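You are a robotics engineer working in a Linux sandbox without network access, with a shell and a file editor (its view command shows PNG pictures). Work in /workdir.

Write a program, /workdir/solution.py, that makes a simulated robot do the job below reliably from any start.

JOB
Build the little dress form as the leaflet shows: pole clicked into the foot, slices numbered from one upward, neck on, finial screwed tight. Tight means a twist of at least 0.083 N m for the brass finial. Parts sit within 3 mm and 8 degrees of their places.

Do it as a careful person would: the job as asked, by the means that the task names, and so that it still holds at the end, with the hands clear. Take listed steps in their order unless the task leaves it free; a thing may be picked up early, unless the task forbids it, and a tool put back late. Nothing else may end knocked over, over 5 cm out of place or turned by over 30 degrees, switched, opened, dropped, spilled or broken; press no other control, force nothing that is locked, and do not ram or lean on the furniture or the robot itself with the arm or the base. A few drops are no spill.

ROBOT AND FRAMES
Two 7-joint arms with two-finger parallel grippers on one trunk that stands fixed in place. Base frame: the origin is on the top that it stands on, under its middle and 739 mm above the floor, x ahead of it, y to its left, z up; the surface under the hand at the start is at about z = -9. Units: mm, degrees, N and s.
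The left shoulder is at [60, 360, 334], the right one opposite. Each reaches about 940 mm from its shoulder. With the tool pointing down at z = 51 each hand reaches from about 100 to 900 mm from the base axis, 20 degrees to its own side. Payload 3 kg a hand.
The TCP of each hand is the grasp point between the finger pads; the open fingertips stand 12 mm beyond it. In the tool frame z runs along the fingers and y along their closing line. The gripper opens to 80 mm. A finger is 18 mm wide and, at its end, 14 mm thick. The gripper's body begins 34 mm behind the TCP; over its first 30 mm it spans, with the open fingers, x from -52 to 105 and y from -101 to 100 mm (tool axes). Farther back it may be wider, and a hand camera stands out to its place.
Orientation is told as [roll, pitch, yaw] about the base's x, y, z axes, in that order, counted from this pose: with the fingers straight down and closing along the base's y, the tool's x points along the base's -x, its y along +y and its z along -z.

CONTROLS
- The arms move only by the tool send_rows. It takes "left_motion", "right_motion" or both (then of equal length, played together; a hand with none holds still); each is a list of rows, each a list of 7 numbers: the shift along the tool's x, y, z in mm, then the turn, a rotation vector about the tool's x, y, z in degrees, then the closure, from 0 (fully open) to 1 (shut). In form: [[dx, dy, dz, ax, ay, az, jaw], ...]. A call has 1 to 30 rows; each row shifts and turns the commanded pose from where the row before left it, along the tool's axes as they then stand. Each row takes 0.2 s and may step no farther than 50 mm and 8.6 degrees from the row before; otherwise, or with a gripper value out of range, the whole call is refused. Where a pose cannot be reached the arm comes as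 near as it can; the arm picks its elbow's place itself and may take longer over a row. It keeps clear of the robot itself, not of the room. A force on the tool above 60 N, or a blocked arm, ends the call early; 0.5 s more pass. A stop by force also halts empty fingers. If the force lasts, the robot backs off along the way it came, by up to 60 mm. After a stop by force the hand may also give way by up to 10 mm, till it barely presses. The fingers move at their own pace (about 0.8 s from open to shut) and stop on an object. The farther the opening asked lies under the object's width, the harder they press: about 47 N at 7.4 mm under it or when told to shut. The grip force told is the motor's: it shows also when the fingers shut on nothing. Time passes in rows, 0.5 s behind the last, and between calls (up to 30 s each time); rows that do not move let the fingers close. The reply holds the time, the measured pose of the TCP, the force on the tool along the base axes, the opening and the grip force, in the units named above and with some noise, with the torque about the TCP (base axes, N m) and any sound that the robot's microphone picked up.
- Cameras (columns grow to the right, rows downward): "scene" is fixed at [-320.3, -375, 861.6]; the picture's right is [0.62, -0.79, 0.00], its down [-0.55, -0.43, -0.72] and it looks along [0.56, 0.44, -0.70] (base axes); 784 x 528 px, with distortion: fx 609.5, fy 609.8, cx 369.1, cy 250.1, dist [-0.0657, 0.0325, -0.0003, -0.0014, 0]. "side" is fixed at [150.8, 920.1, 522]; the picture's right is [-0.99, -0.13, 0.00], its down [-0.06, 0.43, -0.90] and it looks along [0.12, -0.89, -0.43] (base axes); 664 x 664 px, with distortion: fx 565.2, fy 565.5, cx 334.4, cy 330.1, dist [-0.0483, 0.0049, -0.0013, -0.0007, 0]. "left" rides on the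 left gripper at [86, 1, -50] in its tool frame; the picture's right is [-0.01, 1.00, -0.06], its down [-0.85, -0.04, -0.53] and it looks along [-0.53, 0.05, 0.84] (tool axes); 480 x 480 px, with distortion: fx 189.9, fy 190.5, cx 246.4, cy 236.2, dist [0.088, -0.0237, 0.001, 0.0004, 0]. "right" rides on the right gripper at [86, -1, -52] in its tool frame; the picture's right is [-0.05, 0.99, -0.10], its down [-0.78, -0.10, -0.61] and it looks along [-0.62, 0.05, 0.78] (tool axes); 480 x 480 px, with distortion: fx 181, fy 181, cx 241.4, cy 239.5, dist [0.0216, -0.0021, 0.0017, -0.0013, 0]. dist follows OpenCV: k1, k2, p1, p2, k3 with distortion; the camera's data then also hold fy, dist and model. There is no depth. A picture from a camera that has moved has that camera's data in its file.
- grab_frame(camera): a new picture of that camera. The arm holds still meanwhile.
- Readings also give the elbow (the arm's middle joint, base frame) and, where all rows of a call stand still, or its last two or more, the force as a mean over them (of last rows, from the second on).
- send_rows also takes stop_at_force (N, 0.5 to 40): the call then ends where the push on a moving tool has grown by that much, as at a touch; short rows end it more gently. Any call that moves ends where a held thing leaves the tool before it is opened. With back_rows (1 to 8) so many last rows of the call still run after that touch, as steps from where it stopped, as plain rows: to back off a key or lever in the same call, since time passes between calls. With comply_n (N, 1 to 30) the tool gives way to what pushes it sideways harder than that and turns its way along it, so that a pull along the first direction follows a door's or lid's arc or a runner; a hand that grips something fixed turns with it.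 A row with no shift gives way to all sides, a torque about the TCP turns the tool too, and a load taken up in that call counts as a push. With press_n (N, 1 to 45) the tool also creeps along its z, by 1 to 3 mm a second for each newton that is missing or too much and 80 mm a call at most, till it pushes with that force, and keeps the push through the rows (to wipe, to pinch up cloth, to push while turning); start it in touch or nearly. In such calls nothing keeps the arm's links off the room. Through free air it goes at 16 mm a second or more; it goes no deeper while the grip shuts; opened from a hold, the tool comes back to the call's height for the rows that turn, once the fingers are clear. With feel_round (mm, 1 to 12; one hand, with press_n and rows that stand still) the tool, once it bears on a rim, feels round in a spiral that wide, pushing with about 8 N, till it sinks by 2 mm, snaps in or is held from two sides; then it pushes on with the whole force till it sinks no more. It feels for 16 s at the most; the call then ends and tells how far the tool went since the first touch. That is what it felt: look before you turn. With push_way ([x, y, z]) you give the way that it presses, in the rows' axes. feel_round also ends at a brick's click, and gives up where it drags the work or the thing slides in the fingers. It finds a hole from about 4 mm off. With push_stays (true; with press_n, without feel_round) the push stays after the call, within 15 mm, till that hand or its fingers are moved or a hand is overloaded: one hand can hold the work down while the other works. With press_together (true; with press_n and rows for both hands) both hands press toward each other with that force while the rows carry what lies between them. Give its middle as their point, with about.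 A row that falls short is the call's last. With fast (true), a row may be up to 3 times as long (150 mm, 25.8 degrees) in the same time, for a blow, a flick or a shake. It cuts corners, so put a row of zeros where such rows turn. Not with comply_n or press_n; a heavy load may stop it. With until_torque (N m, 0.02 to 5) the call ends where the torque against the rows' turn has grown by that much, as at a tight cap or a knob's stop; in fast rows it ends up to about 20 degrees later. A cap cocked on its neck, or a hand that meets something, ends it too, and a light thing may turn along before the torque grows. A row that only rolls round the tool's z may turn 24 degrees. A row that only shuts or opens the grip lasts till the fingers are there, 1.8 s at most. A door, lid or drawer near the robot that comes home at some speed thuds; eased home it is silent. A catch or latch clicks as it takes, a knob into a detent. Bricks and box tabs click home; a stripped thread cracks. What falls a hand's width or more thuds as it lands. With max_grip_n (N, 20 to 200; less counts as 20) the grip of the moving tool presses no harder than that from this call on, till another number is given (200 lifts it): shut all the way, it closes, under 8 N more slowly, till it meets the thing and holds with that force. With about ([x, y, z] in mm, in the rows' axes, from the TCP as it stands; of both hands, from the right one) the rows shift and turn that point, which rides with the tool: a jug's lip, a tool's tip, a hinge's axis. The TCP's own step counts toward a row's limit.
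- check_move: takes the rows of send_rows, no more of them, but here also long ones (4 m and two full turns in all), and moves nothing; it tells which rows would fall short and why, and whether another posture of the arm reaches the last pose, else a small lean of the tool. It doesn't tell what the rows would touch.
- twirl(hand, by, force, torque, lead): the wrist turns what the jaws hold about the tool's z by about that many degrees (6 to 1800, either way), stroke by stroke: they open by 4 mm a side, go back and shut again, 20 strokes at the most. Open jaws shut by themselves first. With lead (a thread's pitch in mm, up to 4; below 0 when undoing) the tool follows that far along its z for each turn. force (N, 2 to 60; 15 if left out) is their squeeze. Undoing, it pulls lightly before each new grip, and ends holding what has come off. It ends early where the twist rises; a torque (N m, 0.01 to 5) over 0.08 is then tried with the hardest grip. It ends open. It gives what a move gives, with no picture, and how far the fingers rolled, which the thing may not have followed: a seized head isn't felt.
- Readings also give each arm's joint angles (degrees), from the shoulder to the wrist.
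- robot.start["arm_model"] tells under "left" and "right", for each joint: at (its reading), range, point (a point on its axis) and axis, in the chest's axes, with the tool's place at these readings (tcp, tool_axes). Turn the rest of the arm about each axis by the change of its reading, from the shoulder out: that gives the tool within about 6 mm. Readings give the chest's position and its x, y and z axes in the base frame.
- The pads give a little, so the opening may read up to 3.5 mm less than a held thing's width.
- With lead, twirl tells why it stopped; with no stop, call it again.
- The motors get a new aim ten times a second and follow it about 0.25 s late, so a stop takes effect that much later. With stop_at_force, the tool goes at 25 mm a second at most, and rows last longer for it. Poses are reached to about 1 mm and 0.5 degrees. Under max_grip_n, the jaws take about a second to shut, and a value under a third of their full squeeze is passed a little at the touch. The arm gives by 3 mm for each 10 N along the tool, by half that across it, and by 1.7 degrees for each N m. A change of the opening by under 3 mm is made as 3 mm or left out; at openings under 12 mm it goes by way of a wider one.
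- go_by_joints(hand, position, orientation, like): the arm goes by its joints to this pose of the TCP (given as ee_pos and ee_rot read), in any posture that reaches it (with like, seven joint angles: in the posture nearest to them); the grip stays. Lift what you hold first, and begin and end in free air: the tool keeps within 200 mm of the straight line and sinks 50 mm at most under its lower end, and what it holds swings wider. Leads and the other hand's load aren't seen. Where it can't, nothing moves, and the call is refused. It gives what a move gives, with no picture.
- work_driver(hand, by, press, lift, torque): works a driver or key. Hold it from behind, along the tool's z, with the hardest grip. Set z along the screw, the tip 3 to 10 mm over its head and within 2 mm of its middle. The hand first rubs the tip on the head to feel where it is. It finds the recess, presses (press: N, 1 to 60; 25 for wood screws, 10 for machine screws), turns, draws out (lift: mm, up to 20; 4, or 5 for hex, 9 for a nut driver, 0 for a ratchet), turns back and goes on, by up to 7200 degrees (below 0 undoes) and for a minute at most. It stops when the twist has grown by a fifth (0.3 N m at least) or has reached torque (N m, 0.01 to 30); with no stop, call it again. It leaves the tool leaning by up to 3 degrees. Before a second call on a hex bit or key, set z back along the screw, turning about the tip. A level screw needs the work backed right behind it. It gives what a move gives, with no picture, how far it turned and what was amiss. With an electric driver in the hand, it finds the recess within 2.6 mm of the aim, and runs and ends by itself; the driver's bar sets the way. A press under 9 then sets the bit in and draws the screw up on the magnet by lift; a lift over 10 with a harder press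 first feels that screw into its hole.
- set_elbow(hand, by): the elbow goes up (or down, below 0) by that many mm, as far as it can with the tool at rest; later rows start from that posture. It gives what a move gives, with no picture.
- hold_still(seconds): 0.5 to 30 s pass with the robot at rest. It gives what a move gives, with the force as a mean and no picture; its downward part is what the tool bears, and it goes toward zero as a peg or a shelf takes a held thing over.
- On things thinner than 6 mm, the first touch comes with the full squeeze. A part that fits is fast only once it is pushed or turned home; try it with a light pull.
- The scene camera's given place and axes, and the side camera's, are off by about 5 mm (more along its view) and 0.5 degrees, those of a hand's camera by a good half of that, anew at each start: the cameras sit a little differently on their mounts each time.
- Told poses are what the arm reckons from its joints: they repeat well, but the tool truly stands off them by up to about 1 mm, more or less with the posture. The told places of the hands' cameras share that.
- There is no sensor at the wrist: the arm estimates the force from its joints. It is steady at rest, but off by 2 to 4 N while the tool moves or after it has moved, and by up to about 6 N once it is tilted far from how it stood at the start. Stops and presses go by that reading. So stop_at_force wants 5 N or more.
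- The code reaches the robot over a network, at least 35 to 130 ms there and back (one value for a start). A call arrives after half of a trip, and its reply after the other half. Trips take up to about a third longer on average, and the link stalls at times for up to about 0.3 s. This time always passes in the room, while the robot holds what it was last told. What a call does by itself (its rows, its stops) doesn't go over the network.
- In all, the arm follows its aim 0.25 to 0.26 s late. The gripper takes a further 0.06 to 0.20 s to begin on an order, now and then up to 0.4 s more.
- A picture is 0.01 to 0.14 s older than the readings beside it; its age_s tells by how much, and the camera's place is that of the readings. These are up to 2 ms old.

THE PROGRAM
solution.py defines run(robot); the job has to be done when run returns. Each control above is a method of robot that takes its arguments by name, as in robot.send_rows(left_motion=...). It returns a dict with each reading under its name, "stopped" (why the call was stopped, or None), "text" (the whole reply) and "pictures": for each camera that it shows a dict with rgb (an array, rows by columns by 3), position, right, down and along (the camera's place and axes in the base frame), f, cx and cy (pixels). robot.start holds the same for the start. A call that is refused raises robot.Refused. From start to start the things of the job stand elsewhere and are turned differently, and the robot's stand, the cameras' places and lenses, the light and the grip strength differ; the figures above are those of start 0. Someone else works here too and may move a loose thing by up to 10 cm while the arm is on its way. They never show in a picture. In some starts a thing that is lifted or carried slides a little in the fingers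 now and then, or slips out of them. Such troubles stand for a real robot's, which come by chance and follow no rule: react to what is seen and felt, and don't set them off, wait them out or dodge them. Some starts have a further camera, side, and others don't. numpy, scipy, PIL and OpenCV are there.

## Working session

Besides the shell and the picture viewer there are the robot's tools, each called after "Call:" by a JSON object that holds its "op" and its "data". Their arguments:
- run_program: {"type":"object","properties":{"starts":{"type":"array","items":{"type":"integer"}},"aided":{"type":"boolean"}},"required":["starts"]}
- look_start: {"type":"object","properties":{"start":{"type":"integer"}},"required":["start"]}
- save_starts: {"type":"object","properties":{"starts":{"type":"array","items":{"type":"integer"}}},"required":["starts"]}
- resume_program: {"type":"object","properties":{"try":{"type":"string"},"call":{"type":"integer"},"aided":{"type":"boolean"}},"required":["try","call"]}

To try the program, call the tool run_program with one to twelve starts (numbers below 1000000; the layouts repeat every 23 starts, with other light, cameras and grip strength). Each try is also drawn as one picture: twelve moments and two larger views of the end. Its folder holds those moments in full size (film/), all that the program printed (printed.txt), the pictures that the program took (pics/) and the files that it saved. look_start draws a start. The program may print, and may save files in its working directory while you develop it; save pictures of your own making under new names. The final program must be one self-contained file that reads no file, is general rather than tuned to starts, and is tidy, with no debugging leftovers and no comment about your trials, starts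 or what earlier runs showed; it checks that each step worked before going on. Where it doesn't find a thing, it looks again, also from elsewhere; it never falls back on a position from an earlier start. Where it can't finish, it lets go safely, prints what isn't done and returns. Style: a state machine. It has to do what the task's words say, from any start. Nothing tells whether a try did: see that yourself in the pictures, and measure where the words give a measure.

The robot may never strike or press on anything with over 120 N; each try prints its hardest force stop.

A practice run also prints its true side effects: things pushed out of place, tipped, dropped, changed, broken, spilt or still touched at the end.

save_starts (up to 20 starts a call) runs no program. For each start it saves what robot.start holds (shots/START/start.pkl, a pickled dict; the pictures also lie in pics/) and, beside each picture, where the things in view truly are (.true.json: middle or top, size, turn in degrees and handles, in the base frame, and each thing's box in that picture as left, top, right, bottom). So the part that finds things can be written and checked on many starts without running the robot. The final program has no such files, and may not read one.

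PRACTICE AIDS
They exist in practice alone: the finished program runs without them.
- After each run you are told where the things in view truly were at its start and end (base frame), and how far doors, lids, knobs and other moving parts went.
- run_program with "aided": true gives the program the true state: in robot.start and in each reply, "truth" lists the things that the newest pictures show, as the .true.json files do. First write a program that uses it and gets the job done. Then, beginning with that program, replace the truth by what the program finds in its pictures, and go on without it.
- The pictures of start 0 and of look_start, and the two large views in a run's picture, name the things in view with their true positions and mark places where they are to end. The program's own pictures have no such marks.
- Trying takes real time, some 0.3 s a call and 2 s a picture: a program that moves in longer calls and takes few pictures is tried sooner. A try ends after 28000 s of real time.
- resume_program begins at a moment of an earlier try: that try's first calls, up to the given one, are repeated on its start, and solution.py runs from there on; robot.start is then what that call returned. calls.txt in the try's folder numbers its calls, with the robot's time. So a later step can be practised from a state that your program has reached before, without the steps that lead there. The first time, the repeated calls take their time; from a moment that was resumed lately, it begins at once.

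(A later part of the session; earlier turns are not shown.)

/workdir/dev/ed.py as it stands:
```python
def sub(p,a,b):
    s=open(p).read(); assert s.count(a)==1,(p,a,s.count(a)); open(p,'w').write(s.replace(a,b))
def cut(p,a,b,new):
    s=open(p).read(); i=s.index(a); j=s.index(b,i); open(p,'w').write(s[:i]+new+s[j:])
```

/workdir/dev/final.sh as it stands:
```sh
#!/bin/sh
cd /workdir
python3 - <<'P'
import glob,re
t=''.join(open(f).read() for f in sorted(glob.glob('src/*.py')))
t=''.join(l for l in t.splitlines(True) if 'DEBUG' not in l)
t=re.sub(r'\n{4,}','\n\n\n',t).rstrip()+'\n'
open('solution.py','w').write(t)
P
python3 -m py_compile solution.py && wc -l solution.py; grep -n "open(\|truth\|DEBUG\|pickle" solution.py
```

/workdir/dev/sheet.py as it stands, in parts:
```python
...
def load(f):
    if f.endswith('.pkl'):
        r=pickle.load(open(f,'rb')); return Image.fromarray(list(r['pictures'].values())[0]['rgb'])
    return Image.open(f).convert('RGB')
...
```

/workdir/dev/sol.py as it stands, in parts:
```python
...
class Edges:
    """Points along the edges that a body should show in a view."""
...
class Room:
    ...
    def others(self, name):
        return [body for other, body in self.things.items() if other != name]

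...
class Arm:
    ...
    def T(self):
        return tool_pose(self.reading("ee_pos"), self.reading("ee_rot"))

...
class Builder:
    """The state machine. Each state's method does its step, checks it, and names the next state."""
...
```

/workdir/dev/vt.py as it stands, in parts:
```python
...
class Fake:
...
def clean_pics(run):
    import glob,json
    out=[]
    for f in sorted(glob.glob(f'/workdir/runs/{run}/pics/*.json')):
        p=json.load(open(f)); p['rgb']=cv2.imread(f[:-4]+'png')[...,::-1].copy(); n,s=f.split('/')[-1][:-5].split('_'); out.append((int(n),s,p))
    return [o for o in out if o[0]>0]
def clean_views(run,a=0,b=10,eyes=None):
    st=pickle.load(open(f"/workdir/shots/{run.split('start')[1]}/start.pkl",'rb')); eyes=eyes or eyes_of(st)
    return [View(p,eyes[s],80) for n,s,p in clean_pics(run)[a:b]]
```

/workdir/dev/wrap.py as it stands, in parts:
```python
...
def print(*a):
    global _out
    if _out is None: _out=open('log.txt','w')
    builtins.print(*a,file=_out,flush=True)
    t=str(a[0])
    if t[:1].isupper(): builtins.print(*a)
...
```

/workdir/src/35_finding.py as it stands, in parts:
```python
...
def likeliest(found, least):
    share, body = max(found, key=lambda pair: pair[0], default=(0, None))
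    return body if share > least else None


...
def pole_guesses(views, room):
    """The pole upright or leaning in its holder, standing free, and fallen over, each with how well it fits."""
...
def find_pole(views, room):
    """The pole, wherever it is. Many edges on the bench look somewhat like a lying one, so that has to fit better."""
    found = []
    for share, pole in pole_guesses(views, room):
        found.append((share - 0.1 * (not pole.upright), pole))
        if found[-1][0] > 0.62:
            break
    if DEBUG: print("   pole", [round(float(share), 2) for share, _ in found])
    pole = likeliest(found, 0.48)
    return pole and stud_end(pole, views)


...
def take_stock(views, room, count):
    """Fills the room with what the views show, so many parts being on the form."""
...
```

```bash
cd /workdir && python3 - <<'E'
exec(open('dev/ed.py').read())
sub('src/35_finding.py','''    """The pole, wherever it is. Many edges on the bench look somewhat like a lying one, so that has to fit better."""
    found = []
    for share, pole in pole_guesses(views, room):
        found.append((share - 0.1 * (not pole.upright), pole))
        if found[-1][0] > 0.62:
            break
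''','''    """The pole, wherever it is. Many edges look somewhat like a lying one, so that has to fit better, and in several views."""
    found = []
    for share, pole in pole_guesses(views, room):
        if sum(len(Edges(view, pole, room.others("pole"))) > 30 for view in views) > 1:
            found.append((share - 0.1 * (not pole.upright), pole))
        if likeliest(found, 0.62):
            break
''')
E
./py <<'E'
st=pickle.load(open('shots/1139/start.pkl','rb'))
b=Builder(Fake(st))
V=clean_views('075_start1139',0,10,{a.side:a.eye for a in b.arms})
take_stock(V,b.room,0); print(b.room.things['pole'].T[:3,3])
for r in (1133,1136,1139):
    print([(i,n,s[0]) for i,(n,s,p) in enumerate(clean_pics(f'075_start{r}'))][-22:])
E
grep -h "INSPECT" runs/0[5-7]*/printed.txt | sort | uniq -c; grep -l "INSPECT: the neck" runs/0[5-7]*/printed.txt; sed -n 1,90p src/20_shapes.py
```

```text
[ 399.29 -183.34    1.28]
[(45, 255, 'l'), (46, 263, 'l'), (47, 265, 'l'), (48, 272, 'l'), (49, 276, 'l'), (50, 285, 'l'), (51, 288, 'l'), (52, 311, 'l'), (53, 317, 'l'), (54, 319, 'l'), (55, 322, 'l'), (56, 324, 'l'), (57, 326, 'l'), (58, 330, 'r'), (59, 332, 'r'), (60, 334, 'r'), (61, 337, 'r'), (62, 339, 'r'), (63, 343, 'r'), (64, 351, 'r'), (65, 353, 'r'), (66, 480, 'r')]
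[(57, 289, 'r'), (58, 292, 'r'), (59, 300, 'r'), (60, 303, 'r'), (61, 309, 'r'), (62, 315, 'r'), (63, 317, 'r'), (64, 320, 'r'), (65, 322, 'r'), (66, 324, 'r'), (67, 328, 'l'), (68, 330, 'l'), (69, 332, 'l'), (70, 335, 'l'), (71, 337, 'l'), (72, 341, 'l'), (73, 349, 'l'), (74, 358, 'l'), (75, 361, 'l'), (76, 369, 'l'), (77, 373, 'l'), (78, 498, 'l')]
[(65, 318, 'l'), (66, 320, 'l'), (67, 322, 'l'), (68, 324, 'l'), (69, 328, 'l'), (70, 336, 'l'), (71, 339, 'l'), (72, 353, 'l'), (73, 359, 'l'), (74, 361, 'l'), (75, 363, 'l'), (76, 366, 'l'), (77, 368, 'l'), (78, 372, 'r'), (79, 374, 'r'), (80, 376, 'r'), (81, 378, 'r'), (82, 380, 'r'), (83, 385, 'r'), (84, 393, 'r'), (85, 396, 'r'), (86, 501, 'r')]
      4 INSPECT: slice 1 is not to be seen in its place
      4 INSPECT: slice 3 is not to be seen in its place
      3 INSPECT: slice 4 is not to be seen in its place
     15 INSPECT: the neck is not to be seen in its place
      1 INSPECT: the pole is not to be seen in its place
runs/051_start1029/printed.txt
runs/059_start1062/printed.txt
runs/059_start1070/printed.txt
runs/061_start1082/printed.txt
runs/063_start1098/printed.txt
runs/063_start1100/printed.txt
runs/063_start1105/printed.txt
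runs/064_start1109/printed.txt
runs/066_start1121/printed.txt
runs/066_start1123/printed.txt
runs/066_start1127/printed.txt
runs/066_start1128/printed.txt
runs/075_start1133/printed.txt
runs/075_start1136/printed.txt
runs/075_start1139/printed.txt
# ---------------------------------------------------------------- shapes, in mm at the nominal size

# The outlines of the printed digits in tenths of a millimetre, each with the ink on its left.
DIGITS = {
    1: "-10,65 -40,44 -41,32 -38,29 -14,44 -10,42 -9,-41 -14,-46 -40,-48 -42,-61 -39,-65 43,-65 46,-60 44,-47 19,-46 "
       "16,-42 14,63",
    2: "-28,63 -40,51 -45,38 -44,33 -22,31 -11,45 3,48 14,42 16,28 9,14 -35,-28 -46,-46 -46,-62 -37,-65 44,-63 "
       "46,-49 42,-43 -8,-43 -13,-39 -11,-34 24,-5 38,13 44,32 38,54 30,62 13,69 -5,70",
    3: "-15,66 -28,61 -36,54 -44,35 -23,32 -15,44 -5,49 4,49 14,43 18,31 16,20 6,13 -12,10 -14,-5 15,-14 20,-21 "
       "20,-35 14,-44 2,-48 -14,-45 -25,-29 -44,-30 -47,-33 -39,-52 -26,-62 -11,-66 13,-66 35,-56 45,-40 46,-25 "
       "42,-14 33,-5 18,1 38,17 42,28 42,39 36,53 22,64 6,67",
    4: "8,69 1,63 -49,-15 -50,-34 -45,-38 8,-38 11,-43 11,-62 33,-64 36,-60 36,-40 52,-35 53,-21 51,-18 39,-18 "
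       "35,-14 35,65 31,69; 9,38 10,-15 7,-18 -25,-17 -24,-10",
    5: "-37,68 -40,63 -44,-3 -23,-5 -8,2 7,2 18,-9 20,-25 16,-36 6,-44 -11,-43 -25,-29 -45,-31 -47,-35 -45,-42 "
       "-37,-54 -20,-63 4,-65 22,-61 36,-51 44,-37 47,-21 45,-3 37,11 23,21 1,24 -17,18 -17,44 -13,50 37,50 38,66 "
       "36,68",
    6: "-5,68 -25,61 -39,44 -46,14 -46,-18 -40,-41 -29,-56 -12,-65 10,-66 27,-60 41,-45 46,-25 43,-6 36,8 19,18 0,20 "
       "-20,11 -19,28 -12,42 -4,48 9,46 19,36 37,38 41,42 36,53 26,62 13,67; -2,1 12,-2 20,-18 16,-39 11,-44 2,-46 "
       "-6,-45 -13,-40 -19,-25 -17,-8",
    7: "39,65 -42,65 -46,62 -46,49 -43,45 14,45 17,42 -19,-23 -26,-53 -24,-65 -7,-65 -2,-62 9,-13 41,45",
    8: "-22,66 -37,56 -45,40 -43,22 -28,3 -39,-4 -46,-16 -47,-39 -38,-55 -22,-63 -11,-66 21,-64 35,-55 44,-40 46,-27 "
       "43,-14 37,-4 26,5 40,21 42,43 35,56 21,65 -1,68; -11,-6 5,-5 16,-12 19,-32 12,-45 -6,-48 -18,-40 -21,-22 "
       "-18,-13; -6,50 8,49 16,37 14,21 4,14 -11,16 -18,25 -17,42",
}
# The form's half width and half depth where the slices meet, from the bottom up.
SEAMS = [(40.2, 25.4), (42.9, 27.1), (39.5, 25.4), (31.8, 21.5), (29.3, 20.2), (34.5, 24.3), (39.3, 27.0), (42.3, 23.4),
         (28.2, 15.8)]
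BULGES = {2: [(41.7, 26.8, 7.3)], 6: [(36.9, 26.0, 7.3)], 8: [(42.8, 21.1, 5.8), (38.4, 18.2, 10.9)]}
SLICES = range(1, 9)
SLICE_HEIGHT = 14.55
HOLE = (8.9, 6.1)
BOARD = np.array([136.0, 328.0, 6.0])  # half depth, half length, thickness
HOLDER_ON_BOARD = np.array([89.0, -103.2, 0.0])


def slice_shape(number):
    """Odd slices are pale with dark ink, even ones dark with white ink. Each bears its underlined number twice."""
    rings = [(*SEAMS[number - 1], 0), *BULGES.get(number, []), (*SEAMS[number], SLICE_HEIGHT)]
    digit = [np.array([[*map(int, point.split(",")), 0] for point in loop.split()]) / 10 + [0, 1.5, 0]
             for loop in DIGITS[number].split(";")]
    ink = [loop + [17.4, 0, SLICE_HEIGHT] for loop in [*digit, oblong(4.3, 0.95, 0) - [0, 8.1, 0]]]
    pale = number % 2
    marks = [(loop * [side, side, 1], -1 if pale else 1) for loop in ink for side in (1, -1)]
    return Shape([Solid(*[oval(*ring, 2.4) for ring in rings])], [(oblong(*HOLE, SLICE_HEIGHT), -pale), *marks],
                 oblong(*HOLE, 0))


SHAPES = {number: slice_shape(number) for number in SLICES}
INK = {number: Shape([], SHAPES[number].marks[1:]) for number in SLICES}
SHAPES["neck"] = Shape([Solid(disc(15.6, 0.2), disc(14.1, 16.7))], [(oblong(*HOLE, 16.7), -1)], oblong(*HOLE, 0.2))
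SHAPES["finial"] = Shape([Solid(disc(13.2, 0.2), disc(13.2, 10.3), disc(5.5, 13.9)),
                          Solid(disc(5.5, 13.9), disc(7.7, 19.9), disc(7.4, 21.8), disc(1.8, 27.9))],
                         underside=disc(2.8, 0.2, 16))
SHAPES["foot"] = Shape([Solid(disc(51.2, 0.9), disc(51.2, 10.3), disc(17.9, 19.2)), Solid(disc(18.7, 33.4), disc(18.3, 54.2))],
                       [(oblong(8.7, 5.9, 54.2), -1)])
SHAPES["pole"] = Shape([Solid(oblong(8.36, 5.5, 0), oblong(8.36, 5.5, 155.9), oblong(6.55, 3.7, 157.7)),
                        Solid(disc(2.55, 157.7, 16), disc(2.55, 167.2, 16))])
SHAPES["stud"] = Shape([Solid(disc(2.55, 160.5, 16), disc(2.55, 167.2, 16))])
SHAPES["holder"] = Shape([Solid(oblong(20.6, 17.7, 0), oblong(20.6, 17.7, 22.9))])
SHAPES["sheet"] = Shape([Solid(corners([0], [-210, 210], [3]), corners([150.5], [-210, 210], [263.7]), [[151, 0, 260]])])
SHAPES["leaflet"] = Shape([Solid(SHAPES["sheet"].points, corners([193], [-210, 210], [0]))])  # with the prop behind it
SHAPES["board"] = Shape([Solid(oblong(*BOARD[:2], -BOARD[2]), oblong(*BOARD[:2], 0))])

ORDER = ("pole", *SLICES, "neck", "finial")
SOCKET, SHOULDER, TIP = 54.2, 191.5, 201.0  # heights in the finished form
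SEATS = {"pole": 33.8, **{name: SOCKET + 14.9 * k for k, name in enumerate(ORDER[1:-1])}, "finial": SHOULDER}
SHAPES["tip"] = Shape([Solid(solid.points.clip(min=[-9, -9, 115]) + SEATS["pole"] * UP) for solid in SHAPES["pole"].solids])


@cache
def form_shape(count):
    """The foot with so many parts in their places."""
    levels = [("foot", 0)] + [(name, SEATS[name]) for name in ORDER[:count]]
    top, height = levels[-1]
    return Shape([Solid(solid.points + [0, 0, z]) for name, z in levels for solid in SHAPES[name].solids],
                 [(loop + [0, 0, height], shade) for loop, shade in SHAPES[top].marks[bool(count):]])


def hand_bodies(tool, opening):
    """The fingers and the palm, somewhat large, as they stand in the way of the hand's own camera."""
    return [Body("hand", FINGER, tool @ pose(angles=(0, 0, turn)) @ pose((0, opening / 2, 0))) for turn in (0, 180)] + [
        Body("hand", PALM, tool)]


FINGER = Shape([Solid(corners([-9.5, 9.5], [0, 15], [12.5, -7])),
                Solid(corners([-9.5, 9.5], [5, 16], [-5]), corners([-11, 11], [3, 28], [-36]))])
PAD = pose((0, 0, -6))  # the TCP, seen from the middle of the part of the pads that is used
PALM = Shape([Solid(corners([-21, 21], [-103, 103], [-33]), corners([-33, 33], [-103, 103], [-90]))])
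```

```bash
cd /workdir && python3 - <<'E'
import cv2,numpy as np
ims=[cv2.imread(f'runs/075_start{r}/pics/{n}.png') for r,n in ((1133,'311_left'),(1136,'309_right'),(1139,'353_left'))]
cv2.imwrite('pics/neck_looks.png',np.hstack([cv2.resize(i[60:300,120:360],(440,440),interpolation=cv2.INTER_CUBIC) for i in ims]))
E
dev/final.sh; awk '{ if (length($0) > 130) print FILENAME": "FNR": "length($0) }' solution.py; md5sum solution.py; mkdir -p dev/keep/src_w13b && cp src/*.py dev/keep/src_w13b/ && cp solution.py dev/keep/final_w13b.py; diff dev/keep/final_w13a.py solution.py
```

```text
2075 solution.py
c580c6f5f718291e6469291e8caaccbd  solution.py
857c857
<     """The pole, wherever it is. Many edges on the bench look somewhat like a lying one, so that has to fit better."""
---
>     """The pole, wherever it is. Many edges look somewhat like a lying one, so that has to fit better, and in several views."""
860,861c860,862
<         found.append((share - 0.1 * (not pole.upright), pole))
<         if found[-1][0] > 0.62:
---
>         if sum(len(Edges(view, pole, room.others("pole"))) > 30 for view in views) > 1:
>             found.append((share - 0.1 * (not pole.upright), pole))
>         if likeliest(found, 0.62):
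1303,1306c1304,1309
<         chain, turns = self.chain, np.arange(10, 300, 10)
<         q = self.q + np.outer(way * turns, np.eye(7)[6]) * np.sign(chain.axes[6] @ chain.tool[:3, 2])
<         free = (np.minimum(q - chain.low, chain.high - q)[:, 6] > 20) & (self.clearance(q, 50, ["form"]) > 5)
<         return 10 * np.append(free, False).argmin()
---
>         chain = self.chain
>         sense = way * np.sign(chain.axes[6] @ chain.tool[:3, 2])
>         q = self.q + np.outer(sense * np.arange(0, 300, 10), np.eye(7)[6])
>         spare, gaps = (chain.high - q if sense > 0 else q - chain.low)[:, 6], self.clearance(q, 50, ["form"])
>         free = (spare > 20) & (gaps > min(5, gaps[0] - 1))
>         return 10 * np.append(free[1:], False).argmin()
```

View /workdir/pics/neck_looks.png

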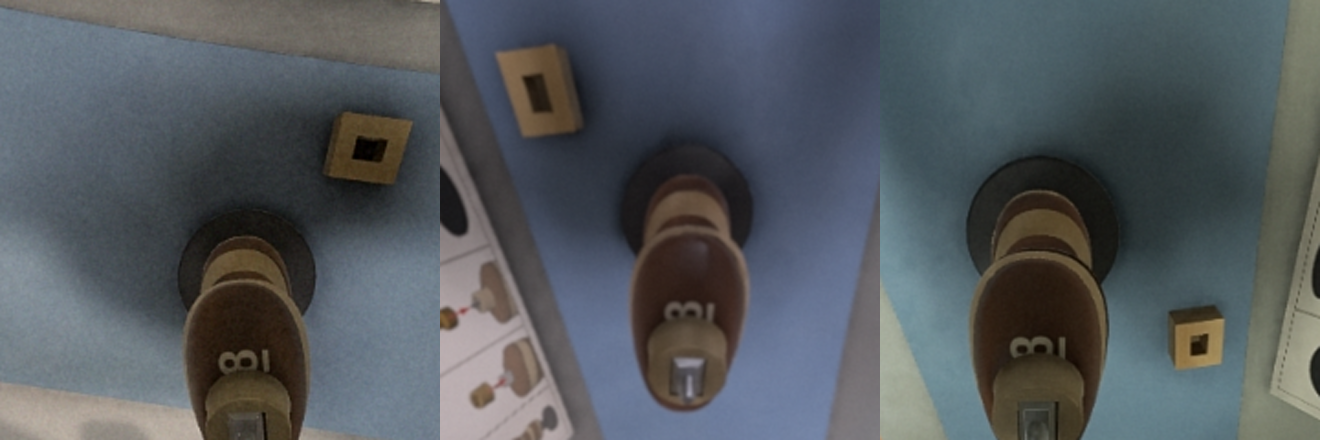

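Call:
{"op": "run_program", "data": {"starts": [1144,1145,1146,1147,1148,1149,1150,1151,1152,1153,1154,1163]}}

```text
start 1144: the program ran to its end; ended at 770 s after 463 calls; force stops 0; side effects: none; picture: runs/078_start1144/film.png
truly, at the start (base frame, mm): iron foot middle [326.0, -11.0, 26.0], turned -72.0 degrees; number one slice middle [274.0, 137.0, 6.0], turned 65.0 degrees; number two slice middle [222.0, 318.0, 4.0], turned -175.0 degrees; number three slice middle [202.0, -54.0, 6.0], turned 64.0 degrees; number four slice middle [194.0, 210.0, 6.0], turned -132.0 degrees; number five slice middle [424.0, -58.0, 6.0], turned -166.0 degrees; number six slice middle [260.0, -207.0, 6.0], turned 17.0 degrees; number seven slice middle [411.0, 153.0, 6.0], turned 33.0 degrees; number eight slice middle [401.0, -250.0, 6.0], turned 159.0 degrees; wooden neck middle [430.0, 284.0, 7.0], turned -71.0 degrees; flat pole middle [422.0, -119.0, 86.0], turned 92.0 degrees; brass finial middle [176.0, 135.0, 11.0], turned -49.0 degrees; leaflet middle [593.0, -18.0, 125.0], turned -88.0 degrees; blue work board middle [328.0, -19.0, 7.0], turned -88.0 degrees
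truly, at the end (base frame, mm): iron foot middle [326.0, -11.0, 26.0], turned -80.0 degrees; number one slice middle [326.0, -11.0, 61.0], turned 100.0 degrees; number two slice middle [326.0, -11.0, 76.0], turned 100.0 degrees; number three slice middle [326.0, -11.0, 91.0], turned 103.0 degrees; number four slice middle [326.0, -11.0, 106.0], turned 98.0 degrees; number five slice middle [326.0, -10.0, 121.0], turned -79.0 degrees; number six slice middle [325.0, -10.0, 136.0], turned 101.0 degrees; number seven slice middle [326.0, -11.0, 151.0], turned -79.0 degrees; number eight slice middle [326.0, -11.0, 166.0], turned -79.0 degrees; wooden neck middle [326.0, -10.0, 182.0], turned -79.0 degrees; flat pole middle [326.0, -11.0, 117.0], turned 100.0 degrees; brass finial middle [326.0, -11.0, 207.0], turned 103.0 degrees
LINE_UP: the left arm was stopped on its way: stopped (left hand): the held thing left the tool; the commanded pose is now the measured one
SET_DOWN: the right arm was stopped on its way: stopped (right hand): the held thing left the tool; the commanded pose is now the measured one
The finial has taken a twist of at least 0.19 N m.
The dress form is built.

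start 1145: the program ran to its end; ended at 1057 s after 628 calls; force stops 0; side effects: none; picture: runs/078_start1145/film.png
truly, at the start (base frame, mm): iron foot middle [331.0, 14.0, 31.0], turned -114.0 degrees; number one slice middle [284.0, -158.0, 10.0], turned -104.0 degrees; number two slice middle [257.0, 183.0, 10.0], turned 86.0 degrees; number three slice middle [104.0, -51.0, 4.0], turned -142.0 degrees; number four slice middle [507.0, 298.0, 10.0], turned 65.0 degrees; number five slice middle [432.0, -34.0, 10.0], turned 3.0 degrees; number six slice middle [439.0, 70.0, 10.0], turned 109.0 degrees; number seven slice middle [203.0, -320.0, 10.0], turned -89.0 degrees; number eight slice middle [371.0, -257.0, 10.0], turned -55.0 degrees; wooden neck middle [390.0, 321.0, 11.0], turned 98.0 degrees; flat pole middle [397.0, -125.0, 94.0], turned 76.0 degrees; brass finial middle [306.0, 331.0, 17.0], turned 9.0 degrees; leaflet middle [595.0, -76.0, 129.0], turned -105.0 degrees; orange t-shirt middle [426.0, 516.0, 27.0], its own corners (two of the hem, then the upper outer ends) [[430.0, 480.0, 3.0], [440.0, 505.0, -3.0], [522.0, 552.0, -3.0], [320.0, 513.0, -3.0]], the middle of its top edge [418.0, 563.0, -2.0], 21% lying open; blue work board middle [332.0, 3.0, 11.0], turned -104.0 degrees
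truly, at the end (base frame, mm): iron foot middle [302.0, 8.0, 31.0], turned -146.0 degrees; number one slice middle [302.0, 8.0, 67.0], turned -146.0 degrees; number two slice middle [302.0, 8.0, 83.0], turned 34.0 degrees; number three slice middle [302.0, 9.0, 98.0], turned -147.0 degrees; number four slice middle [302.0, 9.0, 114.0], turned 33.0 degrees; number five slice middle [303.0, 8.0, 130.0], turned 33.0 degrees; number six slice middle [302.0, 9.0, 146.0], turned 33.0 degrees; number seven slice middle [302.0, 9.0, 161.0], turned 33.0 degrees; number eight slice middle [302.0, 9.0, 177.0], turned -147.0 degrees; wooden neck middle [302.0, 9.0, 194.0], turned 33.0 degrees; flat pole middle [302.0, 8.0, 126.0], turned 33.0 degrees; brass finial middle [302.0, 8.0, 219.0], turned -61.0 degrees
INSPECT: slice 3 is not to be seen in its place
LINE_UP: the left arm was stopped on its way: stopped (left hand): the held thing left the tool; the commanded pose is now the measured one
LOWER: slice 6 did not go onto the form
LINE_UP: the left arm was stopped on its way: stopped (left hand): the held thing left the tool; the commanded pose is now the measured one
The finial has taken a twist of at least 0.23 N m.
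The dress form is built.

start 1146: the program ran to its end; ended at 1769 s after 958 calls; force stops 0; side effects: none; picture: runs/078_start1146/film.png
truly, at the start (base frame, mm): iron foot middle [298.0, -140.0, 31.0], turned -113.0 degrees; number one slice middle [431.0, -440.0, 10.0], turned -10.0 degrees; number two slice middle [358.0, 3.0, 10.0], turned 115.0 degrees; number three slice middle [137.0, -158.0, 5.0], turned 89.0 degrees; number four slice middle [450.0, -61.0, 10.0], turned 11.0 degrees; number five slice middle [220.0, 98.0, 10.0], turned -72.0 degrees; number six slice middle [207.0, -40.0, 10.0], turned -25.0 degrees; number seven slice middle [356.0, -344.0, 10.0], turned 76.0 degrees; number eight slice middle [272.0, -494.0, 10.0], turned 177.0 degrees; wooden neck middle [259.0, 140.0, 11.0], turned 29.0 degrees; flat pole middle [415.0, -270.0, 94.0], turned 86.0 degrees; brass finial middle [386.0, 181.0, 17.0], turned 45.0 degrees; leaflet middle [594.0, -174.0, 129.0], turned -94.0 degrees; blue work board middle [330.0, -155.0, 12.0], turned -94.0 degrees; orange t-shirt middle [335.0, 367.0, 27.0], its own corners (two of the hem, then the upper outer ends) [[346.0, 332.0, 3.0], [351.0, 358.0, -2.0], [424.0, 418.0, -2.0], [232.0, 346.0, -2.0]], the middle of its top edge [320.0, 412.0, -2.0], 21% lying open
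truly, at the end (base frame, mm): iron foot middle [299.0, -141.0, 31.0], turned -113.0 degrees; number one slice middle [299.0, -141.0, 68.0], turned 67.0 degrees; number two slice middle [299.0, -140.0, 83.0], turned 67.0 degrees; number three slice middle [299.0, -140.0, 99.0], turned -113.0 degrees; number four slice middle [299.0, -140.0, 115.0], turned -114.0 degrees; number five slice middle [299.0, -140.0, 130.0], turned -114.0 degrees; number six slice middle [299.0, -141.0, 146.0], turned -111.0 degrees; number seven slice middle [299.0, -141.0, 162.0], turned 67.0 degrees; number eight slice middle [300.0, -140.0, 178.0], turned -113.0 degrees; wooden neck middle [242.0, 123.0, 18.0], turned -97.0 degrees; flat pole middle [299.0, -141.0, 126.0], turned 67.0 degrees; brass finial middle [388.0, 181.0, 17.0], turned 45.0 degrees; leaflet middle [594.0, -174.0, 129.0], turned -94.0 degrees; orange t-shirt middle [335.0, 367.0, 27.0], its own corners (two of the hem, then the upper outer ends) [[346.0, 332.0, 3.0], [351.0, 358.0, -2.0], [424.0, 418.0, -2.0], [232.0, 346.0, -2.0]], the middle of its top edge [320.0, 412.0, -2.0], 21% lying open
FETCH: slice 8 did not come up
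LINE_UP: the right arm was stopped on its way: stopped (right hand): the held thing left the tool; the commanded pose is now the measured one
SET_DOWN: no clear way for the left arm
SET_DOWN: no clear way for the left arm
SET_DOWN: no clear way for the left arm
SET_DOWN: no clear way for the left arm
SET_DOWN: no clear way for the left arm
Not done: the neck, the finial

start 1147: the program ran to its end; ended at 624 s after 391 calls; force stops 0; side effects: none; picture: runs/078_start1147/film.png
truly, at the start (base frame, mm): iron foot middle [387.0, 41.0, 28.0], turned -42.0 degrees; number one slice middle [246.0, -117.0, 9.0], turned -137.0 degrees; number two slice middle [483.0, 352.0, 7.0], turned 75.0 degrees; number three slice middle [105.0, 4.0, 3.0], turned 65.0 degrees; number four slice middle [344.0, 361.0, 8.0], turned 29.0 degrees; number five slice middle [331.0, -133.0, 9.0], turned -138.0 degrees; number six slice middle [460.0, 163.0, 9.0], turned -137.0 degrees; number seven slice middle [355.0, 161.0, 9.0], turned 90.0 degrees; number eight slice middle [231.0, -220.0, 9.0], turned 175.0 degrees; wooden neck middle [290.0, 156.0, 10.0], turned 120.0 degrees; flat pole middle [418.0, -92.0, 89.0], turned 82.0 degrees; brass finial middle [406.0, 293.0, 15.0], turned 173.0 degrees; leaflet middle [619.0, 56.0, 128.0], turned -100.0 degrees; orange t-shirt middle [386.0, 544.0, 26.0], its own corners (two of the hem, then the upper outer ends) [[395.0, 508.0, 2.0], [402.0, 535.0, -3.0], [478.0, 589.0, -4.0], [282.0, 531.0, -3.0]], the middle of its top edge [374.0, 590.0, -3.0], 21% lying open; blue work board middle [344.0, 24.0, 10.0], turned -98.0 degrees
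truly, at the end (base frame, mm): iron foot middle [387.0, 41.0, 28.0], turned -43.0 degrees; number one slice middle [387.0, 41.0, 63.0], turned 138.0 degrees; number two slice middle [388.0, 41.0, 78.0], turned -42.0 degrees; number three slice middle [387.0, 41.0, 93.0], turned -43.0 degrees; number four slice middle [387.0, 41.0, 108.0], turned -41.0 degrees; number five slice middle [387.0, 41.0, 124.0], turned 139.0 degrees; number six slice middle [387.0, 41.0, 139.0], turned 138.0 degrees; number seven slice middle [387.0, 40.0, 154.0], turned 138.0 degrees; number eight slice middle [388.0, 41.0, 169.0], turned 138.0 degrees; wooden neck middle [388.0, 41.0, 185.0], turned 138.0 degrees; flat pole middle [387.0, 41.0, 119.0], turned 138.0 degrees; brass finial middle [387.0, 41.0, 209.0], turned 154.0 degrees
The finial has taken a twist of at least 0.18 N m.
The dress form is built.

start 1148: the program ran to its end; ended at 826 s after 447 calls; force stops 0; side effects: none; picture: runs/078_start1148/film.png
truly, at the start (base frame, mm): iron foot middle [371.0, -68.0, 26.0], turned 104.0 degrees; number one slice middle [334.0, 67.0, 6.0], turned 55.0 degrees; number two slice middle [307.0, -381.0, 6.0], turned -5.0 degrees; number three slice middle [197.0, -57.0, 5.0], turned 55.0 degrees; number four slice middle [271.0, 243.0, 6.0], turned -95.0 degrees; number five slice middle [450.0, 61.0, 6.0], turned -16.0 degrees; number six slice middle [370.0, -219.0, 6.0], turned 64.0 degrees; number seven slice middle [245.0, 91.0, 6.0], turned -84.0 degrees; number eight slice middle [503.0, -396.0, 6.0], turned -173.0 degrees; wooden neck middle [225.0, 175.0, 7.0], turned -157.0 degrees; flat pole middle [447.0, -177.0, 90.0], turned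 91.0 degrees; brass finial middle [394.0, 246.0, 12.0], turned -33.0 degrees; leaflet middle [622.0, -44.0, 124.0], turned -85.0 degrees; blue work board middle [348.0, -73.0, 7.0], turned -87.0 degrees
truly, at the end (base frame, mm): iron foot middle [370.0, -68.0, 26.0], turned 100.0 degrees; number one slice middle [370.0, -68.0, 63.0], turned 100.0 degrees; number two slice middle [370.0, -68.0, 79.0], turned -79.0 degrees; number three slice middle [370.0, -68.0, 95.0], turned -79.0 degrees; number four slice middle [370.0, -68.0, 110.0], turned 100.0 degrees; number five slice middle [370.0, -68.0, 126.0], turned -76.0 degrees; number six slice middle [370.0, -68.0, 142.0], turned 102.0 degrees; number seven slice middle [370.0, -69.0, 158.0], turned -80.0 degrees; number eight slice middle [371.0, -69.0, 174.0], turned 101.0 degrees; wooden neck middle [370.0, -69.0, 191.0], turned -81.0 degrees; flat pole middle [370.0, -68.0, 122.0], turned -79.0 degrees; brass finial middle [370.0, -68.0, 216.0], turned 13.0 degrees
FETCH: the fingers missed slice 2
LOWER: slice 3 did not go onto the form
INSPECT: the neck is not to be seen in its place
The finial has taken a twist of at least 0.21 N m.
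The dress form is built.

start 1149: the program ran to its end; ended at 705 s after 442 calls; force stops 0; side effects: none; picture: runs/078_start1149/film.png
truly, at the start (base frame, mm): iron foot middle [375.0, -2.0, 33.0], turned -86.0 degrees; number one slice middle [454.0, 357.0, 12.0], turned 122.0 degrees; number two slice middle [399.0, 137.0, 13.0], turned -116.0 degrees; number three slice middle [223.0, -100.0, 11.0], turned 100.0 degrees; number four slice middle [454.0, 84.0, 13.0], turned -149.0 degrees; number five slice middle [261.0, 314.0, 13.0], turned -98.0 degrees; number six slice middle [389.0, -318.0, 13.0], turned -179.0 degrees; number seven slice middle [351.0, -165.0, 13.0], turned -86.0 degrees; number eight slice middle [477.0, -262.0, 13.0], turned 33.0 degrees; wooden neck middle [376.0, 325.0, 14.0], turned -150.0 degrees; flat pole middle [465.0, -93.0, 95.0], turned 91.0 degrees; brass finial middle [338.0, 293.0, 20.0], turned -156.0 degrees; leaflet middle [641.0, 81.0, 132.0], turned -91.0 degrees
truly, at the end (base frame, mm): iron foot middle [376.0, -2.0, 33.0], turned -86.0 degrees; number one slice middle [376.0, -1.0, 69.0], turned 93.0 degrees; number two slice middle [376.0, -2.0, 84.0], turned -87.0 degrees; number three slice middle [376.0, -2.0, 99.0], turned 93.0 degrees; number four slice middle [376.0, -2.0, 114.0], turned -87.0 degrees; number five slice middle [376.0, -2.0, 130.0], turned -87.0 degrees; number six slice middle [376.0, -2.0, 145.0], turned -88.0 degrees; number seven slice middle [376.0, -2.0, 160.0], turned -89.0 degrees; number eight slice middle [376.0, -2.0, 176.0], turned 93.0 degrees; wooden neck middle [376.0, -2.0, 192.0], turned 93.0 degrees; flat pole middle [376.0,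 -2.0, 126.0], turned 93.0 degrees; brass finial middle [376.0, -2.0, 217.0], turned -53.0 degrees
The finial has taken a twist of at least 0.15 N m.
The dress form is built.

start 1150: the program ran to its end; ended at 848 s after 511 calls; force stops 0; side effects: none; picture: runs/078_start1150/film.png
truly, at the start (base frame, mm): iron foot middle [291.0, -13.0, 24.0], turned -95.0 degrees; number one slice middle [263.0, -360.0, 2.0], turned 82.0 degrees; number two slice middle [271.0, -119.0, 5.0], turned -117.0 degrees; number three slice middle [126.0, 56.0, -1.0], turned 97.0 degrees; number four slice middle [334.0, 298.0, 5.0], turned -1.0 degrees; number five slice middle [387.0, 18.0, 5.0], turned -6.0 degrees; number six slice middle [376.0, 141.0, 5.0], turned 178.0 degrees; number seven slice middle [219.0, 293.0, 5.0], turned -166.0 degrees; number eight slice middle [153.0, -220.0, 5.0], turned 77.0 degrees; wooden neck middle [485.0, 309.0, 3.0], turned -7.0 degrees; flat pole middle [359.0, -116.0, 84.0], turned 79.0 degrees; brass finial middle [440.0, 288.0, 11.0], turned -16.0 degrees; orange t-shirt middle [359.0, 520.0, 22.0], its own corners (two of the hem, then the upper outer ends) [[366.0, 484.0, -2.0], [374.0, 510.0, -7.0], [453.0, 560.0, -8.0], [254.0, 512.0, -7.0]], the middle of its top edge [349.0, 566.0, -7.0], 21% lying open; leaflet middle [557.0, -69.0, 124.0], turned -102.0 degrees; red tape gun middle [331.0, 729.0, 20.0], turned 13.0 degrees; blue work board middle [292.0, 2.0, 6.0], turned -101.0 degrees
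truly, at the end (base frame, mm): iron foot middle [291.0, -12.0, 24.0], turned -110.0 degrees; number one slice middle [291.0, -12.0, 59.0], turned 70.0 degrees; number two slice middle [291.0, -12.0, 74.0], turned -110.0 degrees; number three slice middle [291.0, -12.0, 89.0], turned -109.0 degrees; number four slice middle [291.0, -12.0, 103.0], turned -109.0 degrees; number five slice middle [291.0, -11.0, 118.0], turned 71.0 degrees; number six slice middle [291.0, -12.0, 133.0], turned -112.0 degrees; number seven slice middle [292.0, -11.0, 148.0], turned 70.0 degrees; number eight slice middle [291.0, -12.0, 163.0], turned 70.0 degrees; wooden neck middle [291.0, -12.0, 179.0], turned -109.0 degrees; flat pole middle [291.0, -12.0, 114.0], turned 70.0 degrees; brass finial middle [291.0, -12.0, 203.0], turned 179.0 degrees
INSPECT: the neck is not to be seen in its place
The finial has taken a twist of at least 0.32 N m.
The dress form is built.

start 1151: the program ran to its end; ended at 224 s after 134 calls; force stops 0; side effects: none; picture: runs/078_start1151/film.png
truly, at the start (base frame, mm): iron foot middle [322.0, -90.0, 33.0], turned 19.0 degrees; number one slice middle [373.0, -372.0, 12.0], turned 34.0 degrees; number two slice middle [281.0, 117.0, 12.0], turned -58.0 degrees; number three slice middle [202.0, -127.0, 10.0], turned -173.0 degrees; number four slice middle [504.0, 198.0, 11.0], turned -157.0 degrees; number five slice middle [451.0, -1.0, 12.0], turned -89.0 degrees; number six slice middle [377.0, -226.0, 12.0], turned -91.0 degrees; number seven slice middle [419.0, 97.0, 12.0], turned -74.0 degrees; number eight slice middle [486.0, -329.0, 12.0], turned 93.0 degrees; wooden neck middle [422.0, 211.0,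 13.0], turned 35.0 degrees; flat pole middle [464.0, -181.0, 97.0], turned -87.0 degrees; brass finial middle [206.0, 213.0, 19.0], turned 128.0 degrees; leaflet middle [627.0, -161.0, 131.0], turned -87.0 degrees; blue work board middle [364.0, -78.0, 14.0], turned -87.0 degrees; orange t-shirt middle [303.0, 441.0, 29.0], its own corners (two of the hem, then the upper outer ends) [[318.0, 408.0, 5.0], [320.0, 435.0, -1.0], [384.0, 503.0, -1.0], [203.0, 407.0, -1.0]], the middle of its top edge [282.0, 484.0, 0.0], 21% lying open
truly, at the end (base frame, mm): iron foot middle [323.0, -90.0, 33.0], turned 19.0 degrees; number one slice middle [373.0, -372.0, 12.0], turned 34.0 degrees; number two slice middle [281.0, 117.0, 12.0], turned -58.0 degrees; number three slice middle [202.0, -127.0, 10.0], turned -173.0 degrees; number four slice middle [504.0, 198.0, 11.0], turned -157.0 degrees; number five slice middle [451.0, -1.0, 12.0], turned -89.0 degrees; number six slice middle [377.0, -226.0, 12.0], turned -91.0 degrees; number seven slice middle [419.0, 97.0, 12.0], turned -74.0 degrees; number eight slice middle [486.0, -329.0, 12.0], turned 93.0 degrees; wooden neck middle [422.0, 211.0, 13.0], turned 35.0 degrees; flat pole middle [323.0, -90.0, 128.0], turned 19.0 degrees; brass finial middle [206.0, 213.0, 19.0], turned 128.0 degrees; leaflet middle [627.0, -161.0, 131.0], turned -87.0 degrees
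INSPECT: the pole is not to be seen in its place
DRAG: no hand can get at the pole
DRAG: no hand can get at the pole
DRAG: no hand can get at the pole
DRAG: no hand can get at the pole
DRAG: no hand can get at the pole
DRAG: no hand can get at the pole
DRAG: no hand can get at the pole
DRAG: no hand can get at the pole
DRAG: no hand can get at the pole
DRAG: no hand can get at the pole
DRAG: no hand can get at the pole
DRAG: no hand can get at the pole
DRAG: no hand can get at the pole
DRAG: no hand can get at the pole
DRAG: no hand can get at the pole
DRAG: no hand can get at the pole
DRAG: no hand can get at the pole
DRAG: no hand can get at the pole
Not done: the pole, slice 1, slice 2, slice 3, slice 4, slice 5, slice 6, slice 7, slice 8, the neck, the finial

start 1152: the program ran to its end; ended at 725 s after 473 calls; force stops 0; side effects: none; picture: runs/078_start1152/film.png
truly, at the start (base frame, mm): iron foot middle [395.0, -51.0, 26.0], turned -1.0 degrees; number one slice middle [218.0, -55.0, 7.0], turned 89.0 degrees; number two slice middle [348.0, -250.0, 7.0], turned 47.0 degrees; number three slice middle [245.0, 48.0, 7.0], turned -88.0 degrees; number four slice middle [372.0, 233.0, 7.0], turned -45.0 degrees; number five slice middle [445.0, 140.0, 7.0], turned -41.0 degrees; number six slice middle [365.0, 68.0, 7.0], turned 138.0 degrees; number seven slice middle [219.0, -235.0, 7.0], turned -5.0 degrees; number eight slice middle [337.0, -414.0, 4.0], turned -107.0 degrees; wooden neck middle [439.0, 258.0, 8.0], turned 28.0 degrees; flat pole middle [423.0, -167.0, 86.0], turned -88.0 degrees; brass finial middle [479.0, 221.0, 13.0], turned 104.0 degrees; leaflet middle [615.0, -129.0, 126.0], turned -98.0 degrees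; orange t-shirt middle [359.0, 439.0, 24.0], its own corners (two of the hem, then the upper outer ends) [[370.0, 404.0, 0.0], [375.0, 431.0, -5.0], [448.0, 491.0, -5.0], [256.0, 418.0, -5.0]], the middle of its top edge [344.0, 484.0, -5.0], 21% lying open; blue work board middle [340.0, -60.0, 8.0], turned -93.0 degrees
truly, at the end (base frame, mm): iron foot middle [396.0, -52.0, 26.0], turned -1.0 degrees; number one slice middle [396.0, -53.0, 61.0], turned -1.0 degrees; number two slice middle [395.0, -53.0, 75.0], turned -1.0 degrees; number three slice middle [396.0, -52.0, 90.0], turned -179.0 degrees; number four slice middle [396.0, -53.0, 105.0], turned 1.0 degrees; number five slice middle [396.0, -53.0, 120.0], turned -1.0 degrees; number six slice middle [396.0, -52.0, 135.0], turned 177.0 degrees; number seven slice middle [396.0, -52.0, 149.0], turned -2.0 degrees; number eight slice middle [396.0, -53.0, 164.0], turned -1.0 degrees; wooden neck middle [395.0, -53.0, 180.0], turned 0.0 degrees; flat pole middle [396.0, -52.0, 116.0], turned -1.0 degrees; brass finial middle [396.0, -52.0, 204.0], turned -107.0 degrees
FETCH: the hand was stopped on the way down to slice 5
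FETCH: the finial is not where it was
The finial has taken a twist of at least 0.19 N m.
The dress form is built.

start 1153: the program ran to its end; ended at 920 s after 596 calls; force stops 0; side effects: none; picture: runs/078_start1153/film.png
truly, at the start (base frame, mm): iron foot middle [368.0, 106.0, 29.0], turned -148.0 degrees; number one slice middle [420.0, 274.0, 8.0], turned -173.0 degrees; number two slice middle [305.0, 246.0, 8.0], turned -92.0 degrees; number three slice middle [218.0, 0.0, 8.0], turned -114.0 degrees; number four slice middle [206.0, 315.0, 8.0], turned -132.0 degrees; number five slice middle [393.0, -37.0, 8.0], turned 150.0 degrees; number six slice middle [319.0, -217.0, 8.0], turned 128.0 degrees; number seven slice middle [204.0, 395.0, 8.0], turned 7.0 degrees; number eight slice middle [524.0, -177.0, 8.0], turned -11.0 degrees; wooden neck middle [392.0, 414.0, 9.0], turned 175.0 degrees; flat pole middle [458.0, -2.0, 93.0], turned -88.0 degrees; brass finial middle [246.0, 247.0, 15.0], turned -127.0 degrees; leaflet middle [612.0, 177.0, 126.0], turned -83.0 degrees
truly, at the end (base frame, mm): iron foot middle [368.0, 106.0, 29.0], turned -148.0 degrees; number one slice middle [369.0, 106.0, 66.0], turned -148.0 degrees; number two slice middle [368.0, 106.0, 81.0], turned -148.0 degrees; number three slice middle [368.0, 105.0, 97.0], turned -148.0 degrees; number four slice middle [369.0, 106.0, 113.0], turned -147.0 degrees; number five slice middle [368.0, 106.0, 129.0], turned -147.0 degrees; number six slice middle [368.0, 106.0, 145.0], turned -147.0 degrees; number seven slice middle [369.0, 106.0, 161.0], turned 34.0 degrees; number eight slice middle [368.0, 106.0, 177.0], turned 32.0 degrees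; wooden neck middle [368.0, 106.0, 194.0], turned -147.0 degrees; flat pole middle [368.0, 106.0, 125.0], turned -148.0 degrees; brass finial middle [368.0, 106.0, 219.0], turned 180.0 degrees; leaflet middle [612.0, 177.0, 126.0], turned -83.0 degrees
LOWER: slice 4 did not go onto the form
LOWER: slice 4 did not go onto the form
LOWER: slice 4 did not go onto the form
LINE_UP: the right arm was stopped on its way: stopped (right hand): the held thing left the tool; the commanded pose is now the measured one
INSPECT: the neck is not to be seen in its place
The finial has taken a twist of at least 0.17 N m.
The dress form is built.

start 1154: the program ran to its end; ended at 690 s after 408 calls; force stops 0; side effects: none; picture: runs/078_start1154/film.png
truly, at the start (base frame, mm): iron foot middle [334.0, 4.0, 29.0], turned -179.0 degrees; number one slice middle [432.0, -175.0, 9.0], turned -126.0 degrees; number two slice middle [226.0, 159.0, 8.0], turned -115.0 degrees; number three slice middle [453.0, -26.0, 9.0], turned 0.0 degrees; number four slice middle [370.0, 208.0, 9.0], turned -149.0 degrees; number five slice middle [472.0, 140.0, 9.0], turned 155.0 degrees; number six slice middle [244.0, -215.0, 9.0], turned 46.0 degrees; number seven slice middle [261.0, -89.0, 9.0], turned 80.0 degrees; number eight slice middle [415.0, -340.0, 9.0], turned 48.0 degrees; wooden neck middle [290.0, 297.0, 10.0], turned 41.0 degrees; flat pole middle [445.0, -113.0, 89.0], turned 85.0 degrees; brass finial middle [247.0, 325.0, 14.0], turned -128.0 degrees; leaflet middle [638.0, -47.0, 129.0], turned -94.0 degrees; blue work board middle [364.0, -3.0, 11.0], turned -95.0 degrees
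truly, at the end (base frame, mm): iron foot middle [334.0, 5.0, 29.0], turned -179.0 degrees; number one slice middle [334.0, 5.0, 63.0], turned -178.0 degrees; number two slice middle [334.0, 5.0, 78.0], turned -180.0 degrees; number three slice middle [334.0, 5.0, 93.0], turned 1.0 degrees; number four slice middle [335.0, 5.0, 108.0], turned -180.0 degrees; number five slice middle [335.0, 5.0, 123.0], turned 180.0 degrees; number six slice middle [335.0, 5.0, 137.0], turned 0.0 degrees; number seven slice middle [335.0, 5.0, 152.0], turned 0.0 degrees; number eight slice middle [335.0, 5.0, 167.0], turned -179.0 degrees; wooden neck middle [335.0, 6.0, 183.0], turned 1.0 degrees; flat pole middle [334.0, 5.0, 119.0], turned -180.0 degrees; brass finial middle [334.0, 5.0, 207.0], turned 73.0 degrees
FETCH: slice 1 is not where it was
The finial has taken a twist of at least 0.19 N m.
The dress form is built.

start 1163: the program ran to its end; ended at 965 s after 545 calls; force stops 0; side effects: none; picture: runs/078_start1163/film.png
truly, at the start (base frame, mm): iron foot middle [289.0, 6.0, 32.0], turned -179.0 degrees; number one slice middle [376.0, -186.0, 11.0], turned -156.0 degrees; number two slice middle [370.0, 328.0, 11.0], turned 165.0 degrees; number three slice middle [162.0, -4.0, 11.0], turned 179.0 degrees; number four slice middle [447.0, 188.0, 11.0], turned -167.0 degrees; number five slice middle [226.0, 352.0, 11.0], turned 132.0 degrees; number six slice middle [165.0, -146.0, 11.0], turned -124.0 degrees; number seven slice middle [320.0, 178.0, 11.0], turned 100.0 degrees; number eight slice middle [400.0, -312.0, 11.0], turned 73.0 degrees; wooden neck middle [300.0, 277.0, 12.0], turned 12.0 degrees; flat pole middle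 [393.0, -96.0, 96.0], turned 81.0 degrees; brass finial middle [463.0, 338.0, 18.0], turned -42.0 degrees; leaflet middle [592.0, 19.0, 130.0], turned -98.0 degrees; blue work board middle [316.0, 27.0, 13.0], turned -99.0 degrees
truly, at the end (base frame, mm): iron foot middle [289.0, 5.0, 32.0], turned -179.0 degrees; number one slice middle [290.0, 5.0, 69.0], turned -179.0 degrees; number two slice middle [290.0, 5.0, 85.0], turned 180.0 degrees; number three slice middle [289.0, 5.0, 101.0], turned 2.0 degrees; number four slice middle [289.0, 5.0, 117.0], turned 179.0 degrees; number five slice middle [289.0, 5.0, 132.0], turned 180.0 degrees; number six slice middle [289.0, 5.0, 148.0], turned 180.0 degrees; number seven slice middle [289.0, 5.0, 164.0], turned 0.0 degrees; number eight slice middle [289.0, 5.0, 180.0], turned 0.0 degrees; wooden neck middle [289.0, 5.0, 197.0], turned 3.0 degrees; flat pole middle [289.0, 5.0, 128.0], turned -180.0 degrees; brass finial middle [289.0, 5.0, 223.0], turned -164.0 degrees
FETCH: slice 3 did not come up
FETCH: slice 3 did not come up
LINE_UP: the right arm was stopped on its way: stopped (right hand): the held thing left the tool; the commanded pose is now the measured one
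LINE_UP: the right arm was stopped on its way: stopped (right hand): the held thing left the tool; the commanded pose is now the measured one
The finial has taken a twist of at least 0.20 N m.
The dress form is built.
```

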